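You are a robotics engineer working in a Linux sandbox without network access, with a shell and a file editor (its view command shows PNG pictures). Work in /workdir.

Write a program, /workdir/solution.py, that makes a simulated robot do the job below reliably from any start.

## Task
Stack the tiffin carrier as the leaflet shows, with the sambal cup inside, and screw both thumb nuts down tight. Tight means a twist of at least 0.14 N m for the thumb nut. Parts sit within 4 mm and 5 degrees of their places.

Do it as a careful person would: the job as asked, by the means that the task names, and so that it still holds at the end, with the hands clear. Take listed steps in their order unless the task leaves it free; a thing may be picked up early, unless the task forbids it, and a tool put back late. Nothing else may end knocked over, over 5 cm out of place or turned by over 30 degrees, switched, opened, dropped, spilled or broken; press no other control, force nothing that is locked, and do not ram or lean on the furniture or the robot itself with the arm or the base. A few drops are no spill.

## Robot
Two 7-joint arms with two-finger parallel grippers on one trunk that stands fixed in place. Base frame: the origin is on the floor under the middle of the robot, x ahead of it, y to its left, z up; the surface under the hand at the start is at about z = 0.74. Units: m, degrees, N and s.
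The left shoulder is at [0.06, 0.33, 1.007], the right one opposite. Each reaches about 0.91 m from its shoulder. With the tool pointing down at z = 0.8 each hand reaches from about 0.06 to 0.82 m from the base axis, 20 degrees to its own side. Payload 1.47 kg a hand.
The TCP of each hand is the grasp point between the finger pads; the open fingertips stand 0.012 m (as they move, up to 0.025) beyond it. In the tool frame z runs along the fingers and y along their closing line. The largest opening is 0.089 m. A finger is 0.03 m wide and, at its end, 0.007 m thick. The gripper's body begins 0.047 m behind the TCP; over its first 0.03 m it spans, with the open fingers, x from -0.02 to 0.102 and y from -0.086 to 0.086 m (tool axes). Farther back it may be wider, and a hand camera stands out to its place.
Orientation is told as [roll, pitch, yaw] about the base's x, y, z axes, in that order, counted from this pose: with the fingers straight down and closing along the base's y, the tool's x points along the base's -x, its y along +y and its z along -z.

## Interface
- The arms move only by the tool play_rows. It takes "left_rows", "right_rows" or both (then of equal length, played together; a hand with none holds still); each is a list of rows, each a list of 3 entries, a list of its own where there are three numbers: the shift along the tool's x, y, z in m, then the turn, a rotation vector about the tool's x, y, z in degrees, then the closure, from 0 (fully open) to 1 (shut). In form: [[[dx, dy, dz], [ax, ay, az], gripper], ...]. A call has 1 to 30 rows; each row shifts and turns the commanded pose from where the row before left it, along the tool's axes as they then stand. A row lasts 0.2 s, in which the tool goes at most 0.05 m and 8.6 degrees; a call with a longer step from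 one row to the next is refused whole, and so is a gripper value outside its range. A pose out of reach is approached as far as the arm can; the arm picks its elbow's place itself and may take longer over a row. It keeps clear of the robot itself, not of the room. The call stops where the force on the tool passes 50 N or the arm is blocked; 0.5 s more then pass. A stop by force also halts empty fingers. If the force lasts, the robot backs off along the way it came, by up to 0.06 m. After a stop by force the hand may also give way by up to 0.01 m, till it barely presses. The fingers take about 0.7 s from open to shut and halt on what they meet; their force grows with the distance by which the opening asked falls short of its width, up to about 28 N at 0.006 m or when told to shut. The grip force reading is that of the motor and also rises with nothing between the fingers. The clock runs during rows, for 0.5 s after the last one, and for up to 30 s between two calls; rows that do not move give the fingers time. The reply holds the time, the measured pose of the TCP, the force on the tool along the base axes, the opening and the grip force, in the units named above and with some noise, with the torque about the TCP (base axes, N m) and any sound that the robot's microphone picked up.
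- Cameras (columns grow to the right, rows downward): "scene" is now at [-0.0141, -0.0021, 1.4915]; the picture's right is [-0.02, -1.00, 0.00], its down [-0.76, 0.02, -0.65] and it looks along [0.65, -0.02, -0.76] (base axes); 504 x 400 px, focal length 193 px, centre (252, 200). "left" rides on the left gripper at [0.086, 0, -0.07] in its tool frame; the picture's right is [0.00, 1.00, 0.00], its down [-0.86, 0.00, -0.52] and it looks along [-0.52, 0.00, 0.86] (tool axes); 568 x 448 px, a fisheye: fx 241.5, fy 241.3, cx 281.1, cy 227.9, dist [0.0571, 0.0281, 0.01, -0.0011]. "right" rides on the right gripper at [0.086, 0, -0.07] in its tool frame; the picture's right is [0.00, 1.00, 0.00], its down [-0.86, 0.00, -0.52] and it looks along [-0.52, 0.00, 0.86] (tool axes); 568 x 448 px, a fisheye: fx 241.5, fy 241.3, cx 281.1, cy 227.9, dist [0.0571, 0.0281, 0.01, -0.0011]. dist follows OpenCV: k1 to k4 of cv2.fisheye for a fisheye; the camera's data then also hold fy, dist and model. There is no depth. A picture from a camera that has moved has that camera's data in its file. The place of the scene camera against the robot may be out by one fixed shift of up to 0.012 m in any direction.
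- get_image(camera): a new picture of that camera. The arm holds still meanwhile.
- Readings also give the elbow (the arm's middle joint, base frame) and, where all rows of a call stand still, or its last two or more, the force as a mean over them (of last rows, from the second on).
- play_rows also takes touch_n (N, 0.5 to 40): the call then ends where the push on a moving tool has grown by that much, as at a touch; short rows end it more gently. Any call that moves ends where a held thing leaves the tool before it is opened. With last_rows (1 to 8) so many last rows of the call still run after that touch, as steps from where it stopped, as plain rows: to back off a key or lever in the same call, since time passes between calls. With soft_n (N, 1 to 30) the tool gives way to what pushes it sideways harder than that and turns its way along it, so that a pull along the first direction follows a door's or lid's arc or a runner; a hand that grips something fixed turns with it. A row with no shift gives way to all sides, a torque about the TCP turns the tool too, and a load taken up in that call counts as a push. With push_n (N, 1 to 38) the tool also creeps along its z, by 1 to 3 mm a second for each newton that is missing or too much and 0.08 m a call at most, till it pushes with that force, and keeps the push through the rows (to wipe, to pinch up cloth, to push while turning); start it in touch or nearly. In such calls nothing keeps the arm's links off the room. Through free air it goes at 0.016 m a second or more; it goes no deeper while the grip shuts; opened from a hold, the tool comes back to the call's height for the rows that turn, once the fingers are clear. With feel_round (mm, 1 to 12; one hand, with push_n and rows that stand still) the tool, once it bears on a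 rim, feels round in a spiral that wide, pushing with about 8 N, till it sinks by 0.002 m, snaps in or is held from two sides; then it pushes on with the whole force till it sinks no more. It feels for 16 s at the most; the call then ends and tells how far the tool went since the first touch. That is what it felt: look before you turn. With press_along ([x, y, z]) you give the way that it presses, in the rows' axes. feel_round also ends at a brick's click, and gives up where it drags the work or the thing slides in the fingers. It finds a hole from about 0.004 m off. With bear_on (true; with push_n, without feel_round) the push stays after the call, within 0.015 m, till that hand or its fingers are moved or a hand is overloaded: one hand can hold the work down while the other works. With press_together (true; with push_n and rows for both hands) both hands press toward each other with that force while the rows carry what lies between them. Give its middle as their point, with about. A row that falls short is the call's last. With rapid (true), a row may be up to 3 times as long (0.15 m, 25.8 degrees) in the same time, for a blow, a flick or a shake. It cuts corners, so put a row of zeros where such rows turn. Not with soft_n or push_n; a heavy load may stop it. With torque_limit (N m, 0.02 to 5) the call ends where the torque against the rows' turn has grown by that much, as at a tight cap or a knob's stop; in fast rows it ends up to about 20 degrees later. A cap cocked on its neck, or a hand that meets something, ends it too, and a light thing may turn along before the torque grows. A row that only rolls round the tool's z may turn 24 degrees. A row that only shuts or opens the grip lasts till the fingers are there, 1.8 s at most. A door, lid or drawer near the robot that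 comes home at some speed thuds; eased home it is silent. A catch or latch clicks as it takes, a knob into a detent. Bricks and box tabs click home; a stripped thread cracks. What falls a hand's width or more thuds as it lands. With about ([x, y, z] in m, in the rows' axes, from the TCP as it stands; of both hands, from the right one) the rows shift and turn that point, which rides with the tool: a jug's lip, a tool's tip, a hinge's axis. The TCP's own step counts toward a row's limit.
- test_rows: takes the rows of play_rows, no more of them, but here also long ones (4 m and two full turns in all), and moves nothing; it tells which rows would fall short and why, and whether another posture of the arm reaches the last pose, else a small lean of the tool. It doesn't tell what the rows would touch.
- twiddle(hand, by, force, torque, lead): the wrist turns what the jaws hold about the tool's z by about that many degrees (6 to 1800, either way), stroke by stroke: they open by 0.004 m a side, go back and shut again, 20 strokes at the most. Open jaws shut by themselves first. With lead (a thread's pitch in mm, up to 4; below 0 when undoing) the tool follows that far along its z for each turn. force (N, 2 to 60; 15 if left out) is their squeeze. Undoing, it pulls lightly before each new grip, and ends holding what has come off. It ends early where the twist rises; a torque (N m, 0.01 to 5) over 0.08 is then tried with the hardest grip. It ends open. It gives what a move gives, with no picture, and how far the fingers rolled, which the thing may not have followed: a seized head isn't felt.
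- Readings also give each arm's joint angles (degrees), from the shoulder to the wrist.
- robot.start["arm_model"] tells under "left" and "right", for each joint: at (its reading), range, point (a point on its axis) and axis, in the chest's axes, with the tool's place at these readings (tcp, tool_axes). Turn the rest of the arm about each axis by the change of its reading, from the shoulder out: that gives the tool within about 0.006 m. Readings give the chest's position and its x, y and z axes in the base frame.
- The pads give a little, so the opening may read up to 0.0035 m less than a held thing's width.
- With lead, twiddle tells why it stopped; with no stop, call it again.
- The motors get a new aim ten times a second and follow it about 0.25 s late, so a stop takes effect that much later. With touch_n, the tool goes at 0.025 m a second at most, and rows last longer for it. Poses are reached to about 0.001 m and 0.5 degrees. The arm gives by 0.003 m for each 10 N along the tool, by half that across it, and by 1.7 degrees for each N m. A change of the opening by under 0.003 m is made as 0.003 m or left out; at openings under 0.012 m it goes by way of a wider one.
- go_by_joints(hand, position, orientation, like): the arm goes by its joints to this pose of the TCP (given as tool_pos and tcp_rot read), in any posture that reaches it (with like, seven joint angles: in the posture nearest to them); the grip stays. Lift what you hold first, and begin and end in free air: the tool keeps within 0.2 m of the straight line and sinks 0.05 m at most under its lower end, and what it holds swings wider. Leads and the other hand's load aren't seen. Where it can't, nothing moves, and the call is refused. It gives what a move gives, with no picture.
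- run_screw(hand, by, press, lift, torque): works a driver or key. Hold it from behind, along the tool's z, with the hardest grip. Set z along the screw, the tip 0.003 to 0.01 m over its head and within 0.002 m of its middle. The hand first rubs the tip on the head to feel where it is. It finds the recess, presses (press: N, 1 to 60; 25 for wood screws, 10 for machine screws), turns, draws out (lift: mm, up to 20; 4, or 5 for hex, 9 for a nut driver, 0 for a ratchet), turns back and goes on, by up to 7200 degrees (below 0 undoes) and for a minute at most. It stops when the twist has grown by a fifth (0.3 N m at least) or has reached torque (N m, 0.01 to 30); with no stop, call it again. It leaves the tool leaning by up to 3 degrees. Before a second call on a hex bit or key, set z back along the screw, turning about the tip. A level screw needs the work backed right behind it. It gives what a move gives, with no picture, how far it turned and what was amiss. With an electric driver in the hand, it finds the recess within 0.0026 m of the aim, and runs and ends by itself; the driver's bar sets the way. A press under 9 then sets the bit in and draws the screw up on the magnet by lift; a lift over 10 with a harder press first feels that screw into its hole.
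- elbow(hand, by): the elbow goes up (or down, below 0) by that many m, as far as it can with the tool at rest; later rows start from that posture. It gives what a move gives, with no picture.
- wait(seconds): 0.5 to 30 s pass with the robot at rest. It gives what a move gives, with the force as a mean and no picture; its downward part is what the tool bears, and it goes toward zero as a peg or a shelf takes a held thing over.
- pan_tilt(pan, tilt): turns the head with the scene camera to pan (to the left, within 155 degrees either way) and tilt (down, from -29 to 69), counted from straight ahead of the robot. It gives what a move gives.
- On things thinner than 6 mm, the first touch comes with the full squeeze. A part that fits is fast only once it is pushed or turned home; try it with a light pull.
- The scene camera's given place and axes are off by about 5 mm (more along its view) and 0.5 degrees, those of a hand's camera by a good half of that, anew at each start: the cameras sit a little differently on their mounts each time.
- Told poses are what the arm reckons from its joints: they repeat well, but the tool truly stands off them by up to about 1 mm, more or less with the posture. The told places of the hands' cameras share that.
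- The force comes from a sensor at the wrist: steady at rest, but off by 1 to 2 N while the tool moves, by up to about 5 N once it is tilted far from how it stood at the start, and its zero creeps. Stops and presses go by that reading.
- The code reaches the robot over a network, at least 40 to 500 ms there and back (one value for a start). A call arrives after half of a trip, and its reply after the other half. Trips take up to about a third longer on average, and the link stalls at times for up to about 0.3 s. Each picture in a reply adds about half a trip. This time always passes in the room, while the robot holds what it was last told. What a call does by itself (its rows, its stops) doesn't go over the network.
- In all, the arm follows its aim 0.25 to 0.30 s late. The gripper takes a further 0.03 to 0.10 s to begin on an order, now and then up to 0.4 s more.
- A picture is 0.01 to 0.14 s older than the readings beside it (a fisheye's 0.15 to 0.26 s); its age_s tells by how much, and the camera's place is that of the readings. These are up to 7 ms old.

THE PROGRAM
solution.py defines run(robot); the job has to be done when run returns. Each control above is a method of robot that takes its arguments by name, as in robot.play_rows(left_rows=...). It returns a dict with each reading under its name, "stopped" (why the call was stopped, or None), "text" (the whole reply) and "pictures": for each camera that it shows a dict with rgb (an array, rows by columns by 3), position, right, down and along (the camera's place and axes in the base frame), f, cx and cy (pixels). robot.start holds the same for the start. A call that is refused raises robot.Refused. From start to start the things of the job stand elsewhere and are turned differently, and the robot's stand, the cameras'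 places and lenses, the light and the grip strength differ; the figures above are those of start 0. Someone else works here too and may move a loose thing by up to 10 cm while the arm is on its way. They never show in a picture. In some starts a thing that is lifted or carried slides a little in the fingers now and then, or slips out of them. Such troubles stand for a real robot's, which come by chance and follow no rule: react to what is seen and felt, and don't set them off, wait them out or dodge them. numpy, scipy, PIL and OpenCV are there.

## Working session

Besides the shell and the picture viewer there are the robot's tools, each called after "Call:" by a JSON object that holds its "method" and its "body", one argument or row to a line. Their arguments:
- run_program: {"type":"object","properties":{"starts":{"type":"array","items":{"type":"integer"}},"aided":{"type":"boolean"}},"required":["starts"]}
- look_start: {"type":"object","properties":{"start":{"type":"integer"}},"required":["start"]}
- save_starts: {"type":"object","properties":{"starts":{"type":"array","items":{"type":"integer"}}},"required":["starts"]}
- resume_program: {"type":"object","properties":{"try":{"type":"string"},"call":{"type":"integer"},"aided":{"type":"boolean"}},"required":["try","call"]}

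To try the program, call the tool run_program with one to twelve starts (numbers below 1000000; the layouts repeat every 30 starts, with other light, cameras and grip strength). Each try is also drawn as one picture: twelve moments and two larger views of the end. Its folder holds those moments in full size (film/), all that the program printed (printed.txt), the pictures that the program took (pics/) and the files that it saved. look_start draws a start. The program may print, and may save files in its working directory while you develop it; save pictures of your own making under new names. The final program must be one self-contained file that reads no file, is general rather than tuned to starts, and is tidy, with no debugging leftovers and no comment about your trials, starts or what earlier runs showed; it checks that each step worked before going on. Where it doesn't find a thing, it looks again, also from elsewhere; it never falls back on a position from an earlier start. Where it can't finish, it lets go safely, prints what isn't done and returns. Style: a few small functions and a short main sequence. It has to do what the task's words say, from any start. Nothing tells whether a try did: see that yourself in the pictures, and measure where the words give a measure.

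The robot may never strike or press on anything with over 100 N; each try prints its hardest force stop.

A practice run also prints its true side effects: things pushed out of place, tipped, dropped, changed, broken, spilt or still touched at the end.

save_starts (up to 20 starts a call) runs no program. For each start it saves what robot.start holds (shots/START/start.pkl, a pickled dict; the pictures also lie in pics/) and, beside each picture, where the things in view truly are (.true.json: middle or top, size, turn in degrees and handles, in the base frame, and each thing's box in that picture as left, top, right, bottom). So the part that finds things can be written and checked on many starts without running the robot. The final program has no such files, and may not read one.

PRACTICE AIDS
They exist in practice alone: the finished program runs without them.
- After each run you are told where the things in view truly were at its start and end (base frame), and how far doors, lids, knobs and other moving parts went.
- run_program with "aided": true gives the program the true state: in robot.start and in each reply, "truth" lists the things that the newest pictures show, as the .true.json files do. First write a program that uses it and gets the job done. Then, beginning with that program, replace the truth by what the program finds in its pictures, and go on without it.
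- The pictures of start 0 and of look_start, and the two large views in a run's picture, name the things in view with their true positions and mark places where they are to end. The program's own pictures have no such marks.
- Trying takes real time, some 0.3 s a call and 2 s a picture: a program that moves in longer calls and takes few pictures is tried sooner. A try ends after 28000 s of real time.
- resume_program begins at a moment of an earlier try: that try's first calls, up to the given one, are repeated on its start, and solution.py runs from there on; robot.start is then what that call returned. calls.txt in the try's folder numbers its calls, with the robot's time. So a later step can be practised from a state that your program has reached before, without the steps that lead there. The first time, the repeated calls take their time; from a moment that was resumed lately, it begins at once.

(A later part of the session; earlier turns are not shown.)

```bash
cd /workdir && wc -l src/*.py dev/*.py dev/*.sh && cat src/a_geometry.py src/b_vision.py
```

```text
   292 src/a_geometry.py
   162 src/b_vision.py
   130 src/c_arm.py
   194 src/d_find.py
   264 src/e_task.py
    46 dev/base.py
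    26 dev/e1.py
    33 dev/e2.py
    22 dev/e3.py
    31 dev/e4.py
    53 dev/e5.py
    22 dev/e6.py
     8 dev/e7.py
     6 dev/e8.py
    37 dev/e_common.py
     5 dev/full.py
    37 dev/harness.py
    23 dev/kin.py
    34 dev/lib.py
    25 dev/m1.py
    22 dev/m2.py
    30 dev/m3.py
    45 dev/m4.py
    14 dev/montage.py
    16 dev/nutdata.py
    14 dev/showlog.py
     4 dev/sl.py
    23 dev/t1.py
    27 dev/t10.py
    33 dev/t11.py
    25 dev/t12.py
    20 dev/t13.py
    20 dev/t14.py
    24 dev/t15.py
    25 dev/t16.py
    21 dev/t17.py
    24 dev/t18.py
    12 dev/t19.py
     4 dev/t2.py
    15 dev/t20.py
    14 dev/t21.py
    24 dev/t22.py
    16 dev/t23.py
    14 dev/t24.py
     7 dev/t3.py
    32 dev/t4.py
    27 dev/t5.py
    38 dev/t6.py
    37 dev/t6b.py
    34 dev/t7.py
    16 dev/t8.py
    40 dev/t9.py
    38 dev/tail.py
    16 dev/truth.py
    74 dev/vis.py
     2 dev/mk.sh
     3 dev/sum.sh
  2300 total
"""Stack the tiffin carrier as its leaflet shows and screw both thumb nuts tight.

Each part is found by fitting the edges of its shape to the hand cameras' pictures.
It is measured again in the fingers and then lowered on to its place by touch.
Lengths are in m, angles in degrees, and poses are 4 x 4 matrices in the base frame.
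"""
import contextlib
import itertools

import cv2
import numpy as np
from scipy import fft, ndimage
from scipy.spatial.transform import Rotation

TABLE = 0.740
CRUISE = TABLE + 0.285
ROD_X = 0.078
TRAY_HALF = (0.150, 0.135)
TRAY_FLOOR = 0.004
FULL_OPENING = 0.0887


# ---------------------------------------------------------------- poses

def shift(x=0.0, y=0.0, z=0.0):
    pose = np.eye(4)
    pose[:3, 3] = x, y, z
    return pose


def spin(x=0.0, y=0.0, z=0.0):
    pose = np.eye(4)
    pose[:3, :3] = Rotation.from_rotvec([x, y, z], degrees=True).as_matrix()
    return pose


def nudge(step):
    """The pose of a shift (three numbers) and a rotation vector (three more)."""
    return shift(*step[:3]) @ spin(*step[3:])


def step_between(a, b):
    """The shift and rotation vector, in a's axes, that lead from a to b."""
    rel = np.linalg.inv(a) @ b
    return np.r_[rel[:3, 3], Rotation.from_matrix(rel[:3, :3]).as_rotvec(degrees=True)]


def raised(pose, by):
    return shift(z=by) @ pose


def upright(pose, z):
    return shift(*pose[:2, 3], z) @ spin(z=heading(pose))


def carry(pose, points):
    return points @ pose[:3, :3].T + pose[:3, 3]


def heading(pose):
    return np.degrees(np.arctan2(-pose[0, 1], pose[1, 1]))


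def tilt(pose):
    return np.degrees(np.arccos(min(1.0, abs(pose[2, 2]))))


def apart(a, b):
    return np.hypot(*(a[:2, 3] - b[:2, 3]))


def unit(vectors):
    return vectors / (np.linalg.norm(vectors, axis=-1, keepdims=True) + 1e-12)


def spin_about(pose, yaw):
    """The pose turned on the spot, about the upright."""
    return shift(*pose[:3, 3]) @ spin(z=yaw) @ shift(*-pose[:3, 3]) @ pose


def wrap(angle, period=360.0):
    return (angle + period / 2) % period - period / 2


DOWN = spin(y=180)
CAMERA = shift(0.086, 0, -0.07) @ spin(y=-31) @ spin(z=90)


# ---------------------------------------------------------------- shapes
# An edge is a row of short strokes (n x 2 x 3). A shape gives two lists of edges for an eye
# in its own axes: those with a dark side, which lies to their left, and those of any contrast.

def circle(radius, z, x=0.0):
    count = int(np.clip(2 * np.pi * radius / 0.002, 16, 90))
    angle = np.linspace(0, 2 * np.pi, count, endpoint=False)[:, None] + [-0.01, 0.01]
    return np.stack([x + radius * np.cos(angle), radius * np.sin(angle), z + 0 * angle], -1)


def line(a, b, spacing=0.003):
    a, b = np.array(a), np.array(b)
    count = max(2, round(np.linalg.norm(b - a) / spacing))
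    along = (np.arange(count)[:, None] + [0.45, 0.55]) / count
    return a + along[..., None] * (b - a)


def outline(radius, near_z, far_z, eye):
    """A circle whose side towards the eye lies at another height than the rest."""
    edge = circle(radius, far_z)
    middle = edge.mean(1)[:, :2]
    edge[((eye[:2] - middle) * middle).sum(1) > 0, :, 2] = near_z
    return edge


def rounded(half_x, half_y, radius, z):
    """A rectangle with round corners."""
    x, y, corners = half_x - radius, half_y - radius, circle(radius, z)[1::3]
    sides = [line((s * x, s * half_y, z), (-s * x, s * half_y, z), 0.005) for s in (1, -1)]
    sides += [line((s * half_x, -s * y, z), (s * half_x, s * y, z), 0.005) for s in (1, -1)]
    return np.concatenate(sides + [corners + np.sign(corners[:, :1]) * [x, y, 0]])


def flanks(a, b, radius, eye, spacing=0.003):
    """The two silhouettes of a round bar."""
    axis = line(a, b, spacing)
    along = unit(np.subtract(b, a))
    out = eye - a - np.dot(eye - a, along) * along
    rise = radius / max(np.linalg.norm(out), 1.01 * radius)
    out = unit(out)
    side = np.cross(along, out) * np.sqrt(1 - rise ** 2)
    return np.concatenate([axis + radius * (rise * out + side), axis[:, ::-1] + radius * (rise * out - side)])


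def frame_edges(eye):
    plain = [circle(0.066, 0.011), circle(0.058, 0.011)]
    for s in (1, -1):
        x = s * ROD_X
        plain += [line((s * 0.09, -0.011, 0.0035), (s * 0.09, 0.011, 0.0035)),
                  flanks((x, 0, 0.02), (x, 0, 0.178), 0.0039, eye, 0.004),
                  flanks((x, 0, 0.194), (x, 0, 0.211), 0.0027, eye, 0.001)]
        plain += [line((s * 0.069, y, 0.0035), (s * 0.089, y, 0.0035)) for y in (0.0115, -0.0115)]
    return [], plain


def tin_edges(eye):
    dark = [outline(0.0624, 0.0558, 0.058, eye), outline(0.0589, 0.058, 0.0554, eye)[:, ::-1]]
    plain = []
    for s in (1, -1):
        ring = circle(0.0098, 0.0536, s * ROD_X)
        plain += [ring[abs(ring[:, 0, 0]) > 0.0705], circle(0.0051, 0.0536, s * ROD_X)]
        plain += [line((s * 0.064, y, 0.0536), (s * 0.069, y, 0.0536), 0.002) for y in (0.0052, -0.0052)]
    return dark, plain


def cup_edges(eye):
    return [], [circle(0.026, 0.034), circle(0.0229, 0.034)]


def lid_edges(eye):
    return [outline(0.0623, 0.007, 0.0095, eye), outline(0.0249, 0.020, 0.0317, eye)], []


def handle_edges(eye):
    dark = [flanks((-0.025, 0, 0.0426), (0.025, 0, 0.0426), 0.0083, eye, 0.0012)]
    plain = []
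    for s in (1, -1):
        plain += [circle(0.004, 0.0043, s * ROD_X),
                  line((s * 0.0908, -0.012, 0.0043), (s * 0.0908, 0.012, 0.0043), 0.002),
                  line((-0.09, s * 0.0128, 0.0043), (0.09, s * 0.0128, 0.0043), 0.005),
                  flanks((s * 0.036, 0, 0.012), (s * 0.036, 0, 0.032), 0.0039, eye)]
    return dark, plain


def nut_edges(eye):
    foot = outline(0.0138, 0.0055, 0.016, eye)
    return [foot[foot[:, 0, 2] < 0.01]], [circle(0.0135, 0.016), circle(0.0031, 0.016)]


def tray_edges(eye):
    x, y = TRAY_HALF
    return [rounded(x, y, 0.017, 0.013)[:, ::-1], rounded(x - 0.003, y - 0.003, 0.014, 0.013)], []


def box(low, high):
    """A convex solid, as planes (normal, offset) that are negative inside."""
    return np.c_[np.r_[np.eye(3), -np.eye(3)], np.r_[np.negative(high), low]]


def drum(radius, low, high, x=0.0):
    angle = np.linspace(0, 2 * np.pi, 24, endpoint=False)
    wall = np.c_[np.cos(angle), np.sin(angle), 0 * angle, -radius - x * np.cos(angle)]
    return np.r_[wall, [[0, 0, 1, -high], [0, 0, -1, low]]]


def fingertips(opening):
    """How far the fingertips stand beyond the TCP."""
    return 0.055 * np.sqrt(1 - (opening / 0.11 - 0.155) ** 2) - 0.030


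def gripper_solids(opening):
    tip, half = fingertips(opening), opening / 2
    solids = [box((-0.04, -0.1, -0.15), (0.04, 0.1, -0.040))]
    for mirror in ([1, 1, 1, 1], [1, -1, 1, 1]):
        solids += [box((-0.017, half, tip - 0.045), (0.017, half + 0.015, tip + 0.002)) * mirror,
                   box((-0.019, half - 0.003, -0.06), (0.019, half + 0.028, tip - 0.036)) * mirror,
                   box((-0.019, half - 0.02, -0.06), (0.019, half + 0.06, tip - 0.052)) * mirror]
    return solids


def hand_solids(opening, width):
    """The room that the gripper and its camera need to close from this opening on a thing."""
    return gripper_solids(opening) + gripper_solids(width) + [box((0.04, -0.025, -0.13), (0.105, 0.025, -0.045))]


def moved(solids, pose):
    return [planes @ np.linalg.inv(pose) for planes in solids]


def distance(solids, points):
    """Roughly the least distance between the solids and the points; negative where they overlap."""
    return min(((points @ planes[:, :3].T + planes[:, 3]).max(1).min() for planes in solids), default=1.0)


class Shape:
    """Edges and solids about the middle of a thing's foot; x runs from rod to rod. The fingers hold
    it across width, along its y, with their tips at one of the holds."""

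    def __init__(self, edges, solids, radius, is_round, width, holds):
        self.edge_lists, self.solids, self.radius, self.is_round = edges, solids, radius, is_round
        self.width, self.holds = width, holds
        self.turns = [spin(z=yaw) for yaw in range(0, 360, 30 if is_round else 180)]

    def edges(self, eye=(0, 1e-6, 100.0)):
        """All strokes, and for each whether its left side is dark."""
        dark, plain = self.edge_lists(np.array(eye))
        strokes = np.concatenate(dark + plain)
        return strokes, np.arange(len(strokes)) < sum(map(len, dark))

    def points(self):
        return self.edges()[0][:, 0]


def pair(radius, low, high):
    return [drum(radius, low, high, x) for x in (ROD_X, -ROD_X)]


FRAME = Shape(frame_edges, [drum(0.065, 0, 0.010), *pair(0.002, 0, 0.212)], 0.09, False,
              0.008, [shift(ROD_X, 0, 0.155) @ spin(z=yaw) for yaw in (90, -90)])
TIN = Shape(tin_edges, [drum(0.0615, 0, 0.055), *pair(0.0105, 0.041, 0.0533)], 0.088, False,
            0.0064, [shift(0, y, 0.028) for y in (0.0605, -0.0605)])
CUP = Shape(cup_edges, [drum(0.024, 0, 0.033)], 0.026, True, 0.0516, [shift(z=0.020)])
LID = Shape(lid_edges, [drum(0.061, 0, 0.0065), drum(0.05, 0, 0.014), drum(0.024, 0, 0.031)], 0.0625, True,
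            0.0497, [shift(z=0.021)])
HANDLE = Shape(handle_edges, [box((-0.092, -0.014, 0), (0.092, 0.014, 0.004)),
                              box((-0.04, -0.0058, 0.0368), (0.04, 0.0058, 0.0484))], 0.091, False,
               0.0167, [shift(z=0.026)])
NUT = Shape(nut_edges, [drum(0.0132, 0.006, 0.0155)], 0.014, True,
            0.028, [shift(x, 0, z) for z in (0.005, 0.0115) for x in (0, 0.005, -0.005)])
TRAY = Shape(tray_edges, [], 0.2, False, 0, [])


class Thing:
    """In the frame's axes, seat is where it belongs and entry the height from which it is lowered there."""

    def __init__(self, name, shape, seat=(0, 0, 0), entry=0.0):
        self.name, self.shape, self.seat, self.entry = name, shape, np.array(seat), entry
        self.pose = None

    def solids(self):
        return moved(self.shape.solids, self.pose)

    def points(self):
        return carry(self.pose, self.shape.points())

    def covers(self, other):
        """Whether, seen from above, the other thing reaches into this one."""
        if self.shape is other.shape and apart(self.pose, other.pose) < self.shape.radius:
            return True
        walls = moved([planes[planes[:, 2] == 0] for planes in self.shape.solids], self.pose)
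        return other.shape is not TRAY and distance(walls, np.r_[other.points(), [other.pose[:3, 3]]]) < -0.007


def assembly(parts):
    """The shape of the frame with these parts in their seats."""
    def edges(eye):
        dark, plain = frame_edges(eye)
        for part in parts:
            more_dark, more_plain = part.shape.edge_lists(eye - part.seat)
            dark, plain = dark + [e + part.seat for e in more_dark], plain + [e + part.seat for e in more_plain]
        return dark, plain

    solids = FRAME.solids + [planes for part in parts for planes in moved(part.shape.solids, shift(*part.seat))]
    return Shape(edges, solids, FRAME.radius, False, FRAME.width, FRAME.holds)

# ---------------------------------------------------------------- seeing

def sample(image, spots):
    flat = spots.reshape(-1, spots.shape[-2], 2).astype(np.float32)
    return cv2.remap(image, flat, None, cv2.INTER_LINEAR).reshape(spots.shape[:-1] + image.shape[2:])


def grain(image):
    """For each pixel a complex number: twice the angle of its edge's normal, sized 0 to 1 by clearness."""
    across, down = (cv2.Sobel(image, -1, *order) / 8 for order in ((1, 0), (0, 1)))
    doubled = ((across + 1j * down) ** 2).sum(2)
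    energy = (across ** 2 + down ** 2).sum(2)
    floor = 4 + 3 * np.percentile(energy[energy > 0], 30) if energy.any() else 1
    return ndimage.gaussian_filter(doubled, 0.8) / (ndimage.gaussian_filter(energy, 0.8) + floor)


class View:
    """A picture of a hand's fisheye camera; mount is the correction of the camera's told place."""

    def __init__(self, picture, tool, opening, mount):
        self.picture, self.told, self.mount = picture, tool @ CAMERA, mount
        self.blockers = moved(gripper_solids(opening), tool)
        self.image = cv2.GaussianBlur(picture["rgb"].astype(np.float32), (0, 0), 0.7)
        self.grain = grain(self.image)

    def camera(self):
        return self.told @ nudge(self.mount)

    def project(self, points, camera=None):
        lens = self.picture
        x, y, z = np.moveaxis(carry(np.linalg.inv(self.camera() if camera is None else camera), points), -1, 0)
        radius = np.hypot(x, y) + 1e-12
        angle = np.minimum(np.arctan2(radius, z), 1.6)
        scale = angle * np.polyval([*lens["dist"][::-1], 1], angle ** 2) / radius
        return np.stack([lens["f"] * scale * x + lens["cx"], lens["fy"] * scale * y + lens["cy"]], -1)

    def shows(self, points, solids=()):
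        """Which of the points lie in the picture with nothing in front of them."""
        spots, (rows, columns) = self.project(points), self.image.shape[:2]
        off = abs(spots - [columns / 2, rows / 2])
        seen = (off < [columns / 2 - 5, rows / 2 - 5]).all(-1) & (np.hypot(off[..., 0], off[..., 1]) < 0.48 * columns)
        for planes in [*self.blockers, *solids]:
            here, there = points @ planes[:, :3].T + planes[:, 3], planes @ self.camera()[:, 3]
            crossing = here / np.where(here == there, 1e-12, here - there)
            enters = np.where(here >= there, crossing, 0).max(-1, initial=0)
            leaves = np.where(here < there, crossing, 1).min(-1, initial=1)
            seen &= enters >= leaves
        return seen

    def edges_of(self, shape, pose, solids):
        """The shape's visible strokes, their dark flags, their pixels and their unit normals."""
        eye = (np.linalg.inv(pose) @ self.camera())[:3, 3]
        strokes, dark = shape.edges(eye)
        end_on = abs((unit(strokes[:, 1] - strokes[:, 0]) * unit(strokes[:, 0] - eye)).sum(1)) > 0.99
        seen = self.shows(carry(pose, strokes.mean(1)), moved(shape.solids, pose) + list(solids)) & ~end_on
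        ends = self.project(carry(pose, strokes[seen]))
        normals = unit(ends[:, 1] - ends[:, 0])[:, ::-1] * [-1, 1]
        return strokes[seen].mean(1), dark[seen], ends.mean(1), normals

    def snap(self, spots, normals, dark, width):
        """How far along its normal each spot's best edge lies, and how much to trust it."""
        steps = np.arange(-width - 1.5, width + 1.6, 0.5)
        beside = np.arange(-1, 2)[:, None, None, None] * (normals[:, ::-1] * [-1, 1])[:, None]
        profile = sample(self.image, spots[:, None] + steps[:, None] * normals[:, None] + beside).mean(0)
        slope = profile[:, 2:] - profile[:, :-2]
        strength = np.where(dark[:, None], slope.sum(2) / 3 ** 0.5, np.linalg.norm(slope, axis=2))
        before, at, after = strength[:, :-2], strength[:, 1:-1], strength[:, 2:]
        peaks = np.where((at >= before) & (at >= after) & (at > 3), at, 0)
        best = np.arange(len(spots)), np.argmax(np.sqrt(peaks) * np.exp(-(steps[2:-2] / width) ** 2), 1)
        bend = np.minimum(before[best] - 2 * at[best] + after[best], -1e-6)
        offset = steps[2:-2][best[1]] + np.clip((before[best] - after[best]) / bend / 4, -0.25, 0.25)
        return offset, peaks[best] ** 2 / (peaks[best] ** 2 + 80)

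    def colours(self, points, solids):
        return sample(self.image, self.project(points)[None])[0, self.shows(points, solids)]

    def plan(self, centre, z, cells, cell):
        """The points of a square patch of the level plane z, and the picture's colours there."""
        offsets = (np.arange(cells) - cells // 2) * cell
        points = np.stack(np.broadcast_arrays(centre[0] + offsets, centre[1] + offsets[:, None], z), -1)
        return points, sample(self.image, self.project(points))


def fit(shape, pose, views, spread, widths=(6, 4, 3, 2, 1.5), solids=(), mount_spread=(0,) * 6):
    """The pose that lays the shape's edges on those of the views. spread says how far it may be out,
    as a step in its own axes. With mount_spread the views' shared mount is corrected too."""
    spread = np.r_[spread, mount_spread].astype(float)
    free, amount = np.flatnonzero(spread), np.zeros(12)
    mount, first_mount = views[0].mount, views[0].mount.copy()
    for width in widths:
        found = []
        for view in views:
            points, dark, spots, normals = view.edges_of(shape, pose @ nudge(amount[:6] * spread[:6]), solids)
            if len(points):
                offset, trust = view.snap(spots, normals, dark, width)
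                found.append((view, points, spots + offset[:, None] * normals, normals, trust))
        if not found:
            break

        def misses(values):
            body, camera = pose @ nudge(values[:6]), nudge(first_mount + values[6:])
            return np.concatenate([((view.project(carry(body, points), view.told @ camera) - aims) * normals).sum(1)
                                   for view, points, aims, normals, _ in found])

        miss = misses(amount * spread)
        slopes = np.stack([misses((amount + 1e-3 * np.eye(12)[i]) * spread) - miss for i in free], 1) / 1e-3
        trust, change = np.concatenate([entry[4] for entry in found]), np.zeros(len(free))
        for _ in range(4):
            weighted = slopes.T * trust / (1 + (3 * (miss + slopes @ change) / width) ** 2) / (width / 1.5) ** 2
            change = -np.linalg.solve(weighted @ slopes + np.eye(len(free)), weighted @ miss + amount[free])
        amount[free] += change
        mount[:] = first_mount + amount[6:] * spread[6:]
    return pose @ nudge(amount[:6] * spread[:6])


def match(shape, pose, views, solids=()):
    """How well the views show the shape at this pose: near 1 for a clear fit, near 0 for none."""
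    marks = []
    for view in views:
        _, dark, spots, normals = view.edges_of(shape, pose, solids)
        if len(spots):
            column, row = np.round(spots).astype(int).T
            agree = (view.grain[row, column] * (normals @ [1, -1j]) ** 2).real
            offset, trust = view.snap(spots, normals, dark, 2)
            marks.extend(np.where((abs(offset) < 1.2) & (trust > 0), agree, np.minimum(agree, 0)))
    return sum(marks) / max(len(marks), 40)


def best_fit(shape, starts, views, spread, widths=(12, 9, 6, 4, 3, 2, 1.5), solids=()):
    """The score and pose of the best of the fits from several starts."""
    poses = [fit(shape, start, views, spread, widths, solids) for start in starts]
    return max(((match(shape, pose, views, solids), pose) for pose in poses), key=lambda entry: entry[0],
               default=(0, None))


def candidates(shape, view, centre, reach, z, count, cell=0.0015):
    """The upright poses at height z, within reach of centre, where the shape's level edges fit best."""
    strokes, _ = shape.edges()
    strokes = strokes[abs(strokes[:, 0, 2] - strokes[:, 1, 2]) < 1e-9]
    heights = np.round(strokes[:, 0, 2] / 0.006)
    cells = fft.next_fast_len(int(2 * (reach + shape.radius) / cell))
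    layers = []
    for height in np.unique(heights):
        points, colours = view.plan(centre, z + strokes[heights == height, 0, 2].mean(), cells, cell)
        seen = cv2.resize(view.shows(points[::4, ::4]).astype(np.float32), (cells, cells))
        layers.append((strokes[heights == height] @ [1, 1j, 0] / cell, fft.fft2(grain(colours) * seen)))
    yaws = [0] if shape.is_round else np.arange(0, 180, 3)
    scores = []
    for yaw in yaws:
        spectrum = 0
        for ends, layer in layers:
            ends = ends * np.exp(1j * np.radians(yaw))
            middle, along = np.round(ends.mean(1)), ends[:, 1] - ends[:, 0]
            stencil = np.zeros((cells, cells), np.complex64)
            np.add.at(stencil, (middle.imag.astype(int), middle.real.astype(int)), -(along / abs(along)) ** 2)
            spectrum = spectrum + layer * fft.fft2(stencil).conj()
        scores.append(fft.ifft2(spectrum).real)
    best = np.max(scores, 0) * (abs(points[..., :2] - centre).max(-1) < reach)
    tops = np.argwhere((best == ndimage.maximum_filter(best, 15)) & (best > 0.2 * len(strokes)))
    tops = sorted(map(tuple, tops), key=lambda top: -best[top])[:count]
    return [shift(*points[top][:2], z) @ spin(z=yaws[np.argmax([s[top] for s in scores])]) for top in tops]
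```

```bash
cd /workdir && cat src/c_arm.py src/d_find.py
```

```text
# ---------------------------------------------------------------- moving

class Failed(Exception):
    """A step that did not work."""


class Arm:
    def __init__(self, robot, side):
        self.robot, self.side, self.reading = robot, side, robot.start
        self.sign = 1 if side == "left" else -1
        self.shoulder = np.array([0.06, 0.33 * self.sign, 1.007])
        self.mount, self.closure, self.load = np.zeros(6), 0.0, None

    def read(self, name):
        return np.array(self.reading[f"{self.side}_{name}"])

    def pose(self):
        pose = shift(*self.read("tool_pos"))
        pose[:3, :3] = Rotation.from_euler("xyz", self.read("tcp_rot"), degrees=True).as_matrix()
        return pose @ DOWN

    def carries(self):
        return self.load is not None and self.read("opening") > 0.003

    def wrist(self, pose):
        return carry(pose, np.array([0, 0, -0.2468])) - self.shoulder

    def bearing(self, pose):
        return np.degrees(np.arctan2(*self.wrist(pose)[1::-1]))

    def twist(self, pose):
        """How far the last joint stands from its middle, where the camera is on the far side."""
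        return wrap(heading(pose) - self.bearing(pose) - 180)

    def slack(self, pose):
        """How much farther the arm could reach."""
        x, y, z = self.wrist(pose)
        return 0.649 - np.hypot(np.hypot(x, y) - 0.076, z)

    def within_reach(self, pose):
        while self.slack(pose) < 0.004:
            pose = spin(z=self.bearing(pose)) @ shift(x=-0.003) @ spin(z=-self.bearing(pose)) @ pose
        return pose

    def over(self, point, twist=0):
        """The pose with the fingers straight down at this point."""
        return shift(*point) @ spin(z=self.bearing(shift(*point) @ DOWN) + 180 + twist) @ DOWN

    def play(self, steps, **options):
        """Plays the steps as rows and tells whether they all ran."""
        rows = [[list(step[:3]), list(step[3:]), self.closure] for step in np.array(steps, float).tolist()]
        for first in range(0, len(rows), 30):
            self.reading = self.robot.play_rows(**{f"{self.side}_rows": rows[first:first + 30]}, **options)
            if self.reading["stopped"]:
                return False
        return True

    def go(self, goal, stride=0.04, **options):
        """A straight move that turns the way round which the last joint has room for."""
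        start = self.pose()
        turn = wrap(heading(goal) - heading(start))
        ahead = self.sign * self.read("joint angles")[6] + turn - self.bearing(goal) + self.bearing(start)
        turn += 360 * round((self.twist(goal) - ahead) / 360)
        way, lean = goal[:3, 3] - start[:3, 3], step_between(spin(z=turn) @ start, goal)[3:]
        count = int(max(np.linalg.norm(way) / stride, (abs(turn) + np.linalg.norm(lean)) / 8)) + 1
        poses = [spin(z=turn * t) @ start @ spin(*lean * t) for t in np.linspace(0, 1, count + 1)]
        for index, pose in enumerate(poses):
            pose[:3, 3] = start[:3, 3] + way * index / count
        return self.play([step_between(a, b) for a, b in zip(poses, poses[1:])], **options)

    def move(self, goal):
        if not self.go(goal):
            raise Failed(self.reading["stopped"])

    def posture(self, pose):
        """Rough joint angles for the pose that keep the elbow from swinging out to the side."""
        x, y, z = self.wrist(pose)
        out, turn = np.hypot(x, y) - 0.076, -self.sign * self.bearing(pose)
        span = min(np.hypot(out, z), 0.648)
        lean = 80 - np.degrees(np.arctan2(z, out) + np.arccos((span ** 2 - 0.0347) / (0.5954 * span)))
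        first = np.sign(lean) * max(np.sign(lean) * turn, np.clip(2 * abs(lean) - 20, 0, 25))
        return [float(angle) for angle in (first, lean, turn - first, 100 - lean, 0, 75, self.sign * self.twist(pose))]

    def swing(self, goal):
        """A move by the joints, or a straight one where that is refused."""
        orientation = Rotation.from_matrix((goal @ DOWN)[:3, :3]).as_euler("xyz", degrees=True)
        try:
            self.reading = self.robot.go_by_joints(hand=self.side, position=goal[:3, 3].tolist(),
                                                   orientation=orientation.tolist(), like=self.posture(goal))
        except self.robot.Refused:
            return self.move(goal)
        if self.reading["stopped"]:
            raise Failed(self.reading["stopped"])

    def travel(self, goal):
        """Up, across at a height that clears the carrier, and down."""
        below = CRUISE - self.pose()[2, 3]
        if below > (0.035 if self.load is None else 0.003):
            self.move(self.within_reach(raised(self.pose(), below)))
        below = max(0, CRUISE - goal[2, 3])
        (self.swing if self.load is None else self.move)(self.within_reach(raised(goal, below)))
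        if below > 0.001:
            self.move(self.within_reach(goal))

    def feel_down(self, goal):
        """Moves slowly towards goal and tells whether something was touched on the way."""
        return not self.go(goal, stride=0.005, touch_n=4)

    def rest(self):
        self.reading = self.robot.wait(seconds=0.5)

    def settle(self, goal):
        """Moves, then takes out what is left, in the whole millimetres and half degrees that the arm goes by."""
        self.move(goal)
        self.rest()
        now = self.pose()
        way = np.round(goal[:3, 3] - now[:3, 3], 3)
        turn = np.round(2 * now[:3, :3] @ step_between(now, goal)[3:]) / 2
        if way.any() or turn.any():
            self.play([np.r_[way @ now[:3, :3], turn @ now[:3, :3]]])

    def grip(self, opening):
        self.closure = float(np.clip(1 - opening / FULL_OPENING, 0, 1))
        self.play([np.zeros(6)])

    def look(self):
        self.rest()
        picture = self.robot.get_image(camera=self.side)["pictures"][self.side]
        return View(picture, self.pose(), self.read("opening"), self.mount)

# ---------------------------------------------------------------- finding

CLEAR, FAINT = 0.42, 0.28
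LOOKOUTS = [(0.54, 0.22), (0.62, 0.40), (0.62, 0.12), (0.50, 0.36), (0.68, 0.28)]
ROUGH = (6, 4, 3, 2, 1.5)


class Bench:
    """The arms, the things, and the parts that are on the frame so far."""

    def __init__(self, robot):
        self.robot, self.arms = robot, [Arm(robot, "left"), Arm(robot, "right")]
        self.frame = Thing("frame", FRAME)
        self.trays = [Thing("tray", TRAY), Thing("tray", TRAY)]
        self.parts = [Thing("green tin", TIN, (0, 0, 0.005), 0.178),
                      Thing("yellow tin", TIN, (0, 0, 0.057), 0.178),
                      Thing("red tin", TIN, (0, 0, 0.109), 0.178),
                      Thing("sambal cup", CUP, (0, 0, 0.117), 0.175),
                      Thing("lid", LID, (0, 0, 0.161), 0.185),
                      Thing("handle", HANDLE, (0, 0, 0.1927), 0.220)]
        self.nuts = [Thing("first thumb nut", NUT, (ROD_X, 0, 0.204), 0.219),
                     Thing("second thumb nut", NUT, (-ROD_X, 0, 0.204), 0.219)]
        self.stacked, self.tightened = [], []
        self.measured, self.lookouts = None, itertools.cycle(LOOKOUTS)

    def loose(self):
        return [part for part in self.parts + self.nuts if part not in self.stacked]

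    def others(self, thing):
        things = [self.frame] + self.trays + self.loose()
        return [other for other in things if other is not thing and other.pose is not None]

    def solids_round(self, thing):
        return [planes for other in self.others(thing) for planes in other.solids()]

    def seat(self, part):
        return self.frame.pose @ shift(*part.seat)

    def lane(self):
        """The line between the two arms' sides of the table."""
        return 0.0 if self.frame.pose is None else self.frame.pose[1, 3]

    def arm_for(self, thing):
        return self.arms[int(thing.pose[1, 3] < self.lane())]

    def make_way(self, arm):
        """Parks the other arm beside the frame."""
        for other in self.arms:
            _, y, z = other.pose()[:3, 3]
            if other is not arm and ((y - self.lane()) * other.sign < 0.28 or z < CRUISE - 0.01):
                other.travel(other.over((0.48, self.lane() + 0.30 * other.sign, CRUISE + 0.025)))


def standing(shape):
    """How far out a first guess at a standing thing's pose may be."""
    return [0.004, 0.004, 0.002, 0, 0, 0 if shape.is_round else 3]


def sightings(shape, view, centre):
    """The scores and poses of all that looks like the shape standing on the table."""
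    for start in candidates(shape, view, centre, 0.33, TABLE + 0.002, 12):
        score, pose = best_fit(shape, [start], [view], standing(shape), ROUGH)
        yield score * min(1, view.shows(carry(pose, shape.points())).mean() / 0.8), shape, pose


def allot(bench, things, seen, least):
    """Gives the clearest sightings to the things, the large ones first, so that no two overlap."""
    for thing in things:
        thing.pose = None
    for score, shape, pose in sorted(seen, key=lambda entry: (entry[1].radius > 0.05, entry[0]), reverse=True):
        thing = next((thing for thing in things if thing.shape is shape and thing.pose is None), None)
        if thing and score > least:
            thing.pose = pose
            if any(thing.covers(other) or other.covers(thing) for other in bench.others(thing)):
                thing.pose = None


def wall_hue(bench, tin, views):
    """The hue of a tin's wall, in which the most colourful spots count most."""
    wall = np.concatenate([circle(0.0618, z)[:, 0] for z in (0.02, 0.028, 0.036, 0.044)])
    colours = np.concatenate([view.colours(carry(tin.pose, wall), bench.solids_round(None)) for view in views])
    tints = colours @ np.exp(2j * np.pi * np.arange(3) / 3) / (colours.max(1) + 1)
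    return np.angle((tints * abs(tints) ** 2).sum(), deg=True)


def search(bench, wanted):
    """Looks down with both hands, from one place after another, until the things and the trays are found."""
    things, views, seen, before = wanted + bench.trays, [], [], bench.frame.pose
    for least in np.linspace(CLEAR + 0.08, CLEAR - 0.04, len(LOOKOUTS)):
        x, aside = next(bench.lookouts)
        for arm in bench.arms:
            y = bench.lane() + aside * arm.sign
            bench.make_way(arm)
            arm.travel(arm.over((x, y, TABLE + 0.41)) @ spin(y=22) @ shift(*-CAMERA[:3, 3]))
            views.append(arm.look())
            for shape in {thing.shape for thing in things}:
                seen += sightings(shape, views[-1], (0.56, y))
        allot(bench, things, seen, least)
        if all(thing.pose is not None for thing in things):
            break
    missing = [thing.name for thing in wanted if thing.pose is None]
    if missing:
        raise Failed("cannot find the " + ", ".join(missing))
    if before is not None and abs(wrap(heading(bench.frame.pose) - heading(before))) > 90:
        bench.frame.pose = bench.frame.pose @ spin(z=180)
    tins = [thing for thing in wanted if thing.shape is TIN]
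    greenest_first = sorted(tins, key=lambda tin: -wall_hue(bench, tin, views))
    for tin, pose in zip(tins, [tin.pose for tin in greenest_first]):
        tin.pose = pose


def recognise(bench, thing, view, reach, least):
    """Corrects the pose of a standing thing from the view; it has to show near where it was."""
    shape = thing.shape
    starts = candidates(shape, view, thing.pose[:2, 3], reach, TABLE + 0.002, 3)
    score, pose = best_fit(shape, starts, [view], standing(shape), ROUGH, bench.solids_round(thing))
    if score < least:
        raise Failed(f"the {thing.name} is not where it was seen")
    turn = 0 if shape.is_round else wrap(heading(pose) - heading(thing.pose), 180)
    thing.pose = shift(*pose[:3, 3]) @ spin(z=heading(thing.pose) + turn)


def stand_on_ground(bench, part, view):
    """Measures the nearest tray, and the part again at the height of what it stands on."""
    trays = [tray for tray in bench.trays if tray.pose is not None]
    if not trays:
        return
    tray = min(trays, key=lambda tray: apart(tray.pose, part.pose))
    tray.pose = fit(TRAY, upright(tray.pose, TABLE), [view], [0.004, 0.004, 0, 0, 0, 1], (9, 6, 4, 3, 2),
                    bench.solids_round(tray))
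    inside = (abs(step_between(tray.pose, part.pose)[:2]) < TRAY_HALF).all()
    pose = upright(part.pose, TABLE + TRAY_FLOOR * inside)
    if part.shape.is_round:
        pose = spin_about(pose, wrap(heading(tray.pose) - heading(pose), 30))
    part.pose = fit(part.shape, pose, [view], np.multiply(standing(part.shape), [1, 1, 0, 0, 0, 1]), ROUGH,
                    bench.solids_round(part))


def look_round(bench, arm, spot, twists):
    """Views from above the spot with the hand turned to each of the twists."""
    bench.make_way(arm)
    if abs(twists[-1] - arm.twist(arm.pose())) < abs(twists[0] - arm.twist(arm.pose())):
        twists = twists[::-1]
    views = []
    for twist in twists:
        pose = arm.within_reach(arm.over((*spot[:2, 3], TABLE + 0.27), twist))
        (arm.move if views else arm.travel)(pose)
        views.append(arm.look())
    return views


def calibrate(bench, arm):
    """Works out how the camera really sits on the hand, from three views of the frame."""
    frame, views, places = bench.frame, look_round(bench, arm, bench.frame.pose, (-90, 0, 90)), []
    for view in views:
        recognise(bench, frame, view, 0.04, FAINT)
        places.append(fit(FRAME, frame.pose, [view], [0.005, 0.005, 0.006, 0, 0, 3])[:3, 3] - [0, 0, TABLE])
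    causes = np.concatenate([np.c_[np.eye(3)[:, :2], -view.camera()[:3, :3]] for view in views])
    x, y, *offset = np.linalg.lstsq(causes, np.concatenate(places), rcond=None)[0]
    arm.mount[:3] += offset
    frame.pose = fit(FRAME, shift(x, y, TABLE) @ spin(z=heading(frame.pose)), views,
                     [0.004, 0.004, 0.0005, 0, 0, 2], (10, 8, 6, 5, 4, 3, 2, 1.5), mount_spread=[0.003] * 3 + [0.5] * 3)
    if match(FRAME, frame.pose, views) < CLEAR:
        arm.mount[:] = 0
        raise Failed("the views of the frame do not agree")
    bench.measured = (arm, 0)


def inspect(bench, arm, part):
    """Measures the carrier from above the part's seat, as a whole and then by its rods; the part may be missing."""
    frame, views, bench.measured = bench.frame, look_round(bench, arm, bench.seat(part), (-45, 45)), None
    starts = [upright(frame.pose, TABLE) @ spin(z=yaw) for yaw in (0, -5, 5, -10, 10)]
    others = [other for other in bench.stacked if other is not part]
    fits = [(*best_fit(shape, starts, views, [0.005, 0.005, 0, 0, 0, 3]), shape)
            for shape in (assembly(others), assembly(others + [part]))]
    score, pose, shape = max(fits, key=lambda entry: entry[0])
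    if score < FAINT:
        raise Failed("the carrier is not where it was seen")
    frame.pose = fit(FRAME, pose, views, [0.001, 0.001, 0, 0, 0, 0.7], (3, 2, 1.5, 1.5), moved(shape.solids, pose))
    bench.measured = (arm, part.seat[0])
    return views


def check_seated(bench, arm, part):
    """Counts the part as stacked if it shows in its seat."""
    views, seat = inspect(bench, arm, part), bench.seat(part)
    score, pose = best_fit(part.shape, [seat], views, [0.003, 0.003, 0.004, 2, 2, 0 if part.shape.is_round else 2], ROUGH)
    if score < CLEAR or np.linalg.norm(step_between(seat, pose)[:3]) > 0.004 or tilt(pose) > 4:
        raise Failed(f"the {part.name} does not sit in its place")
    part.pose = pose
    if part not in bench.stacked:
        bench.stacked.append(part)
        bench.frame.shape = assembly(bench.stacked)
```

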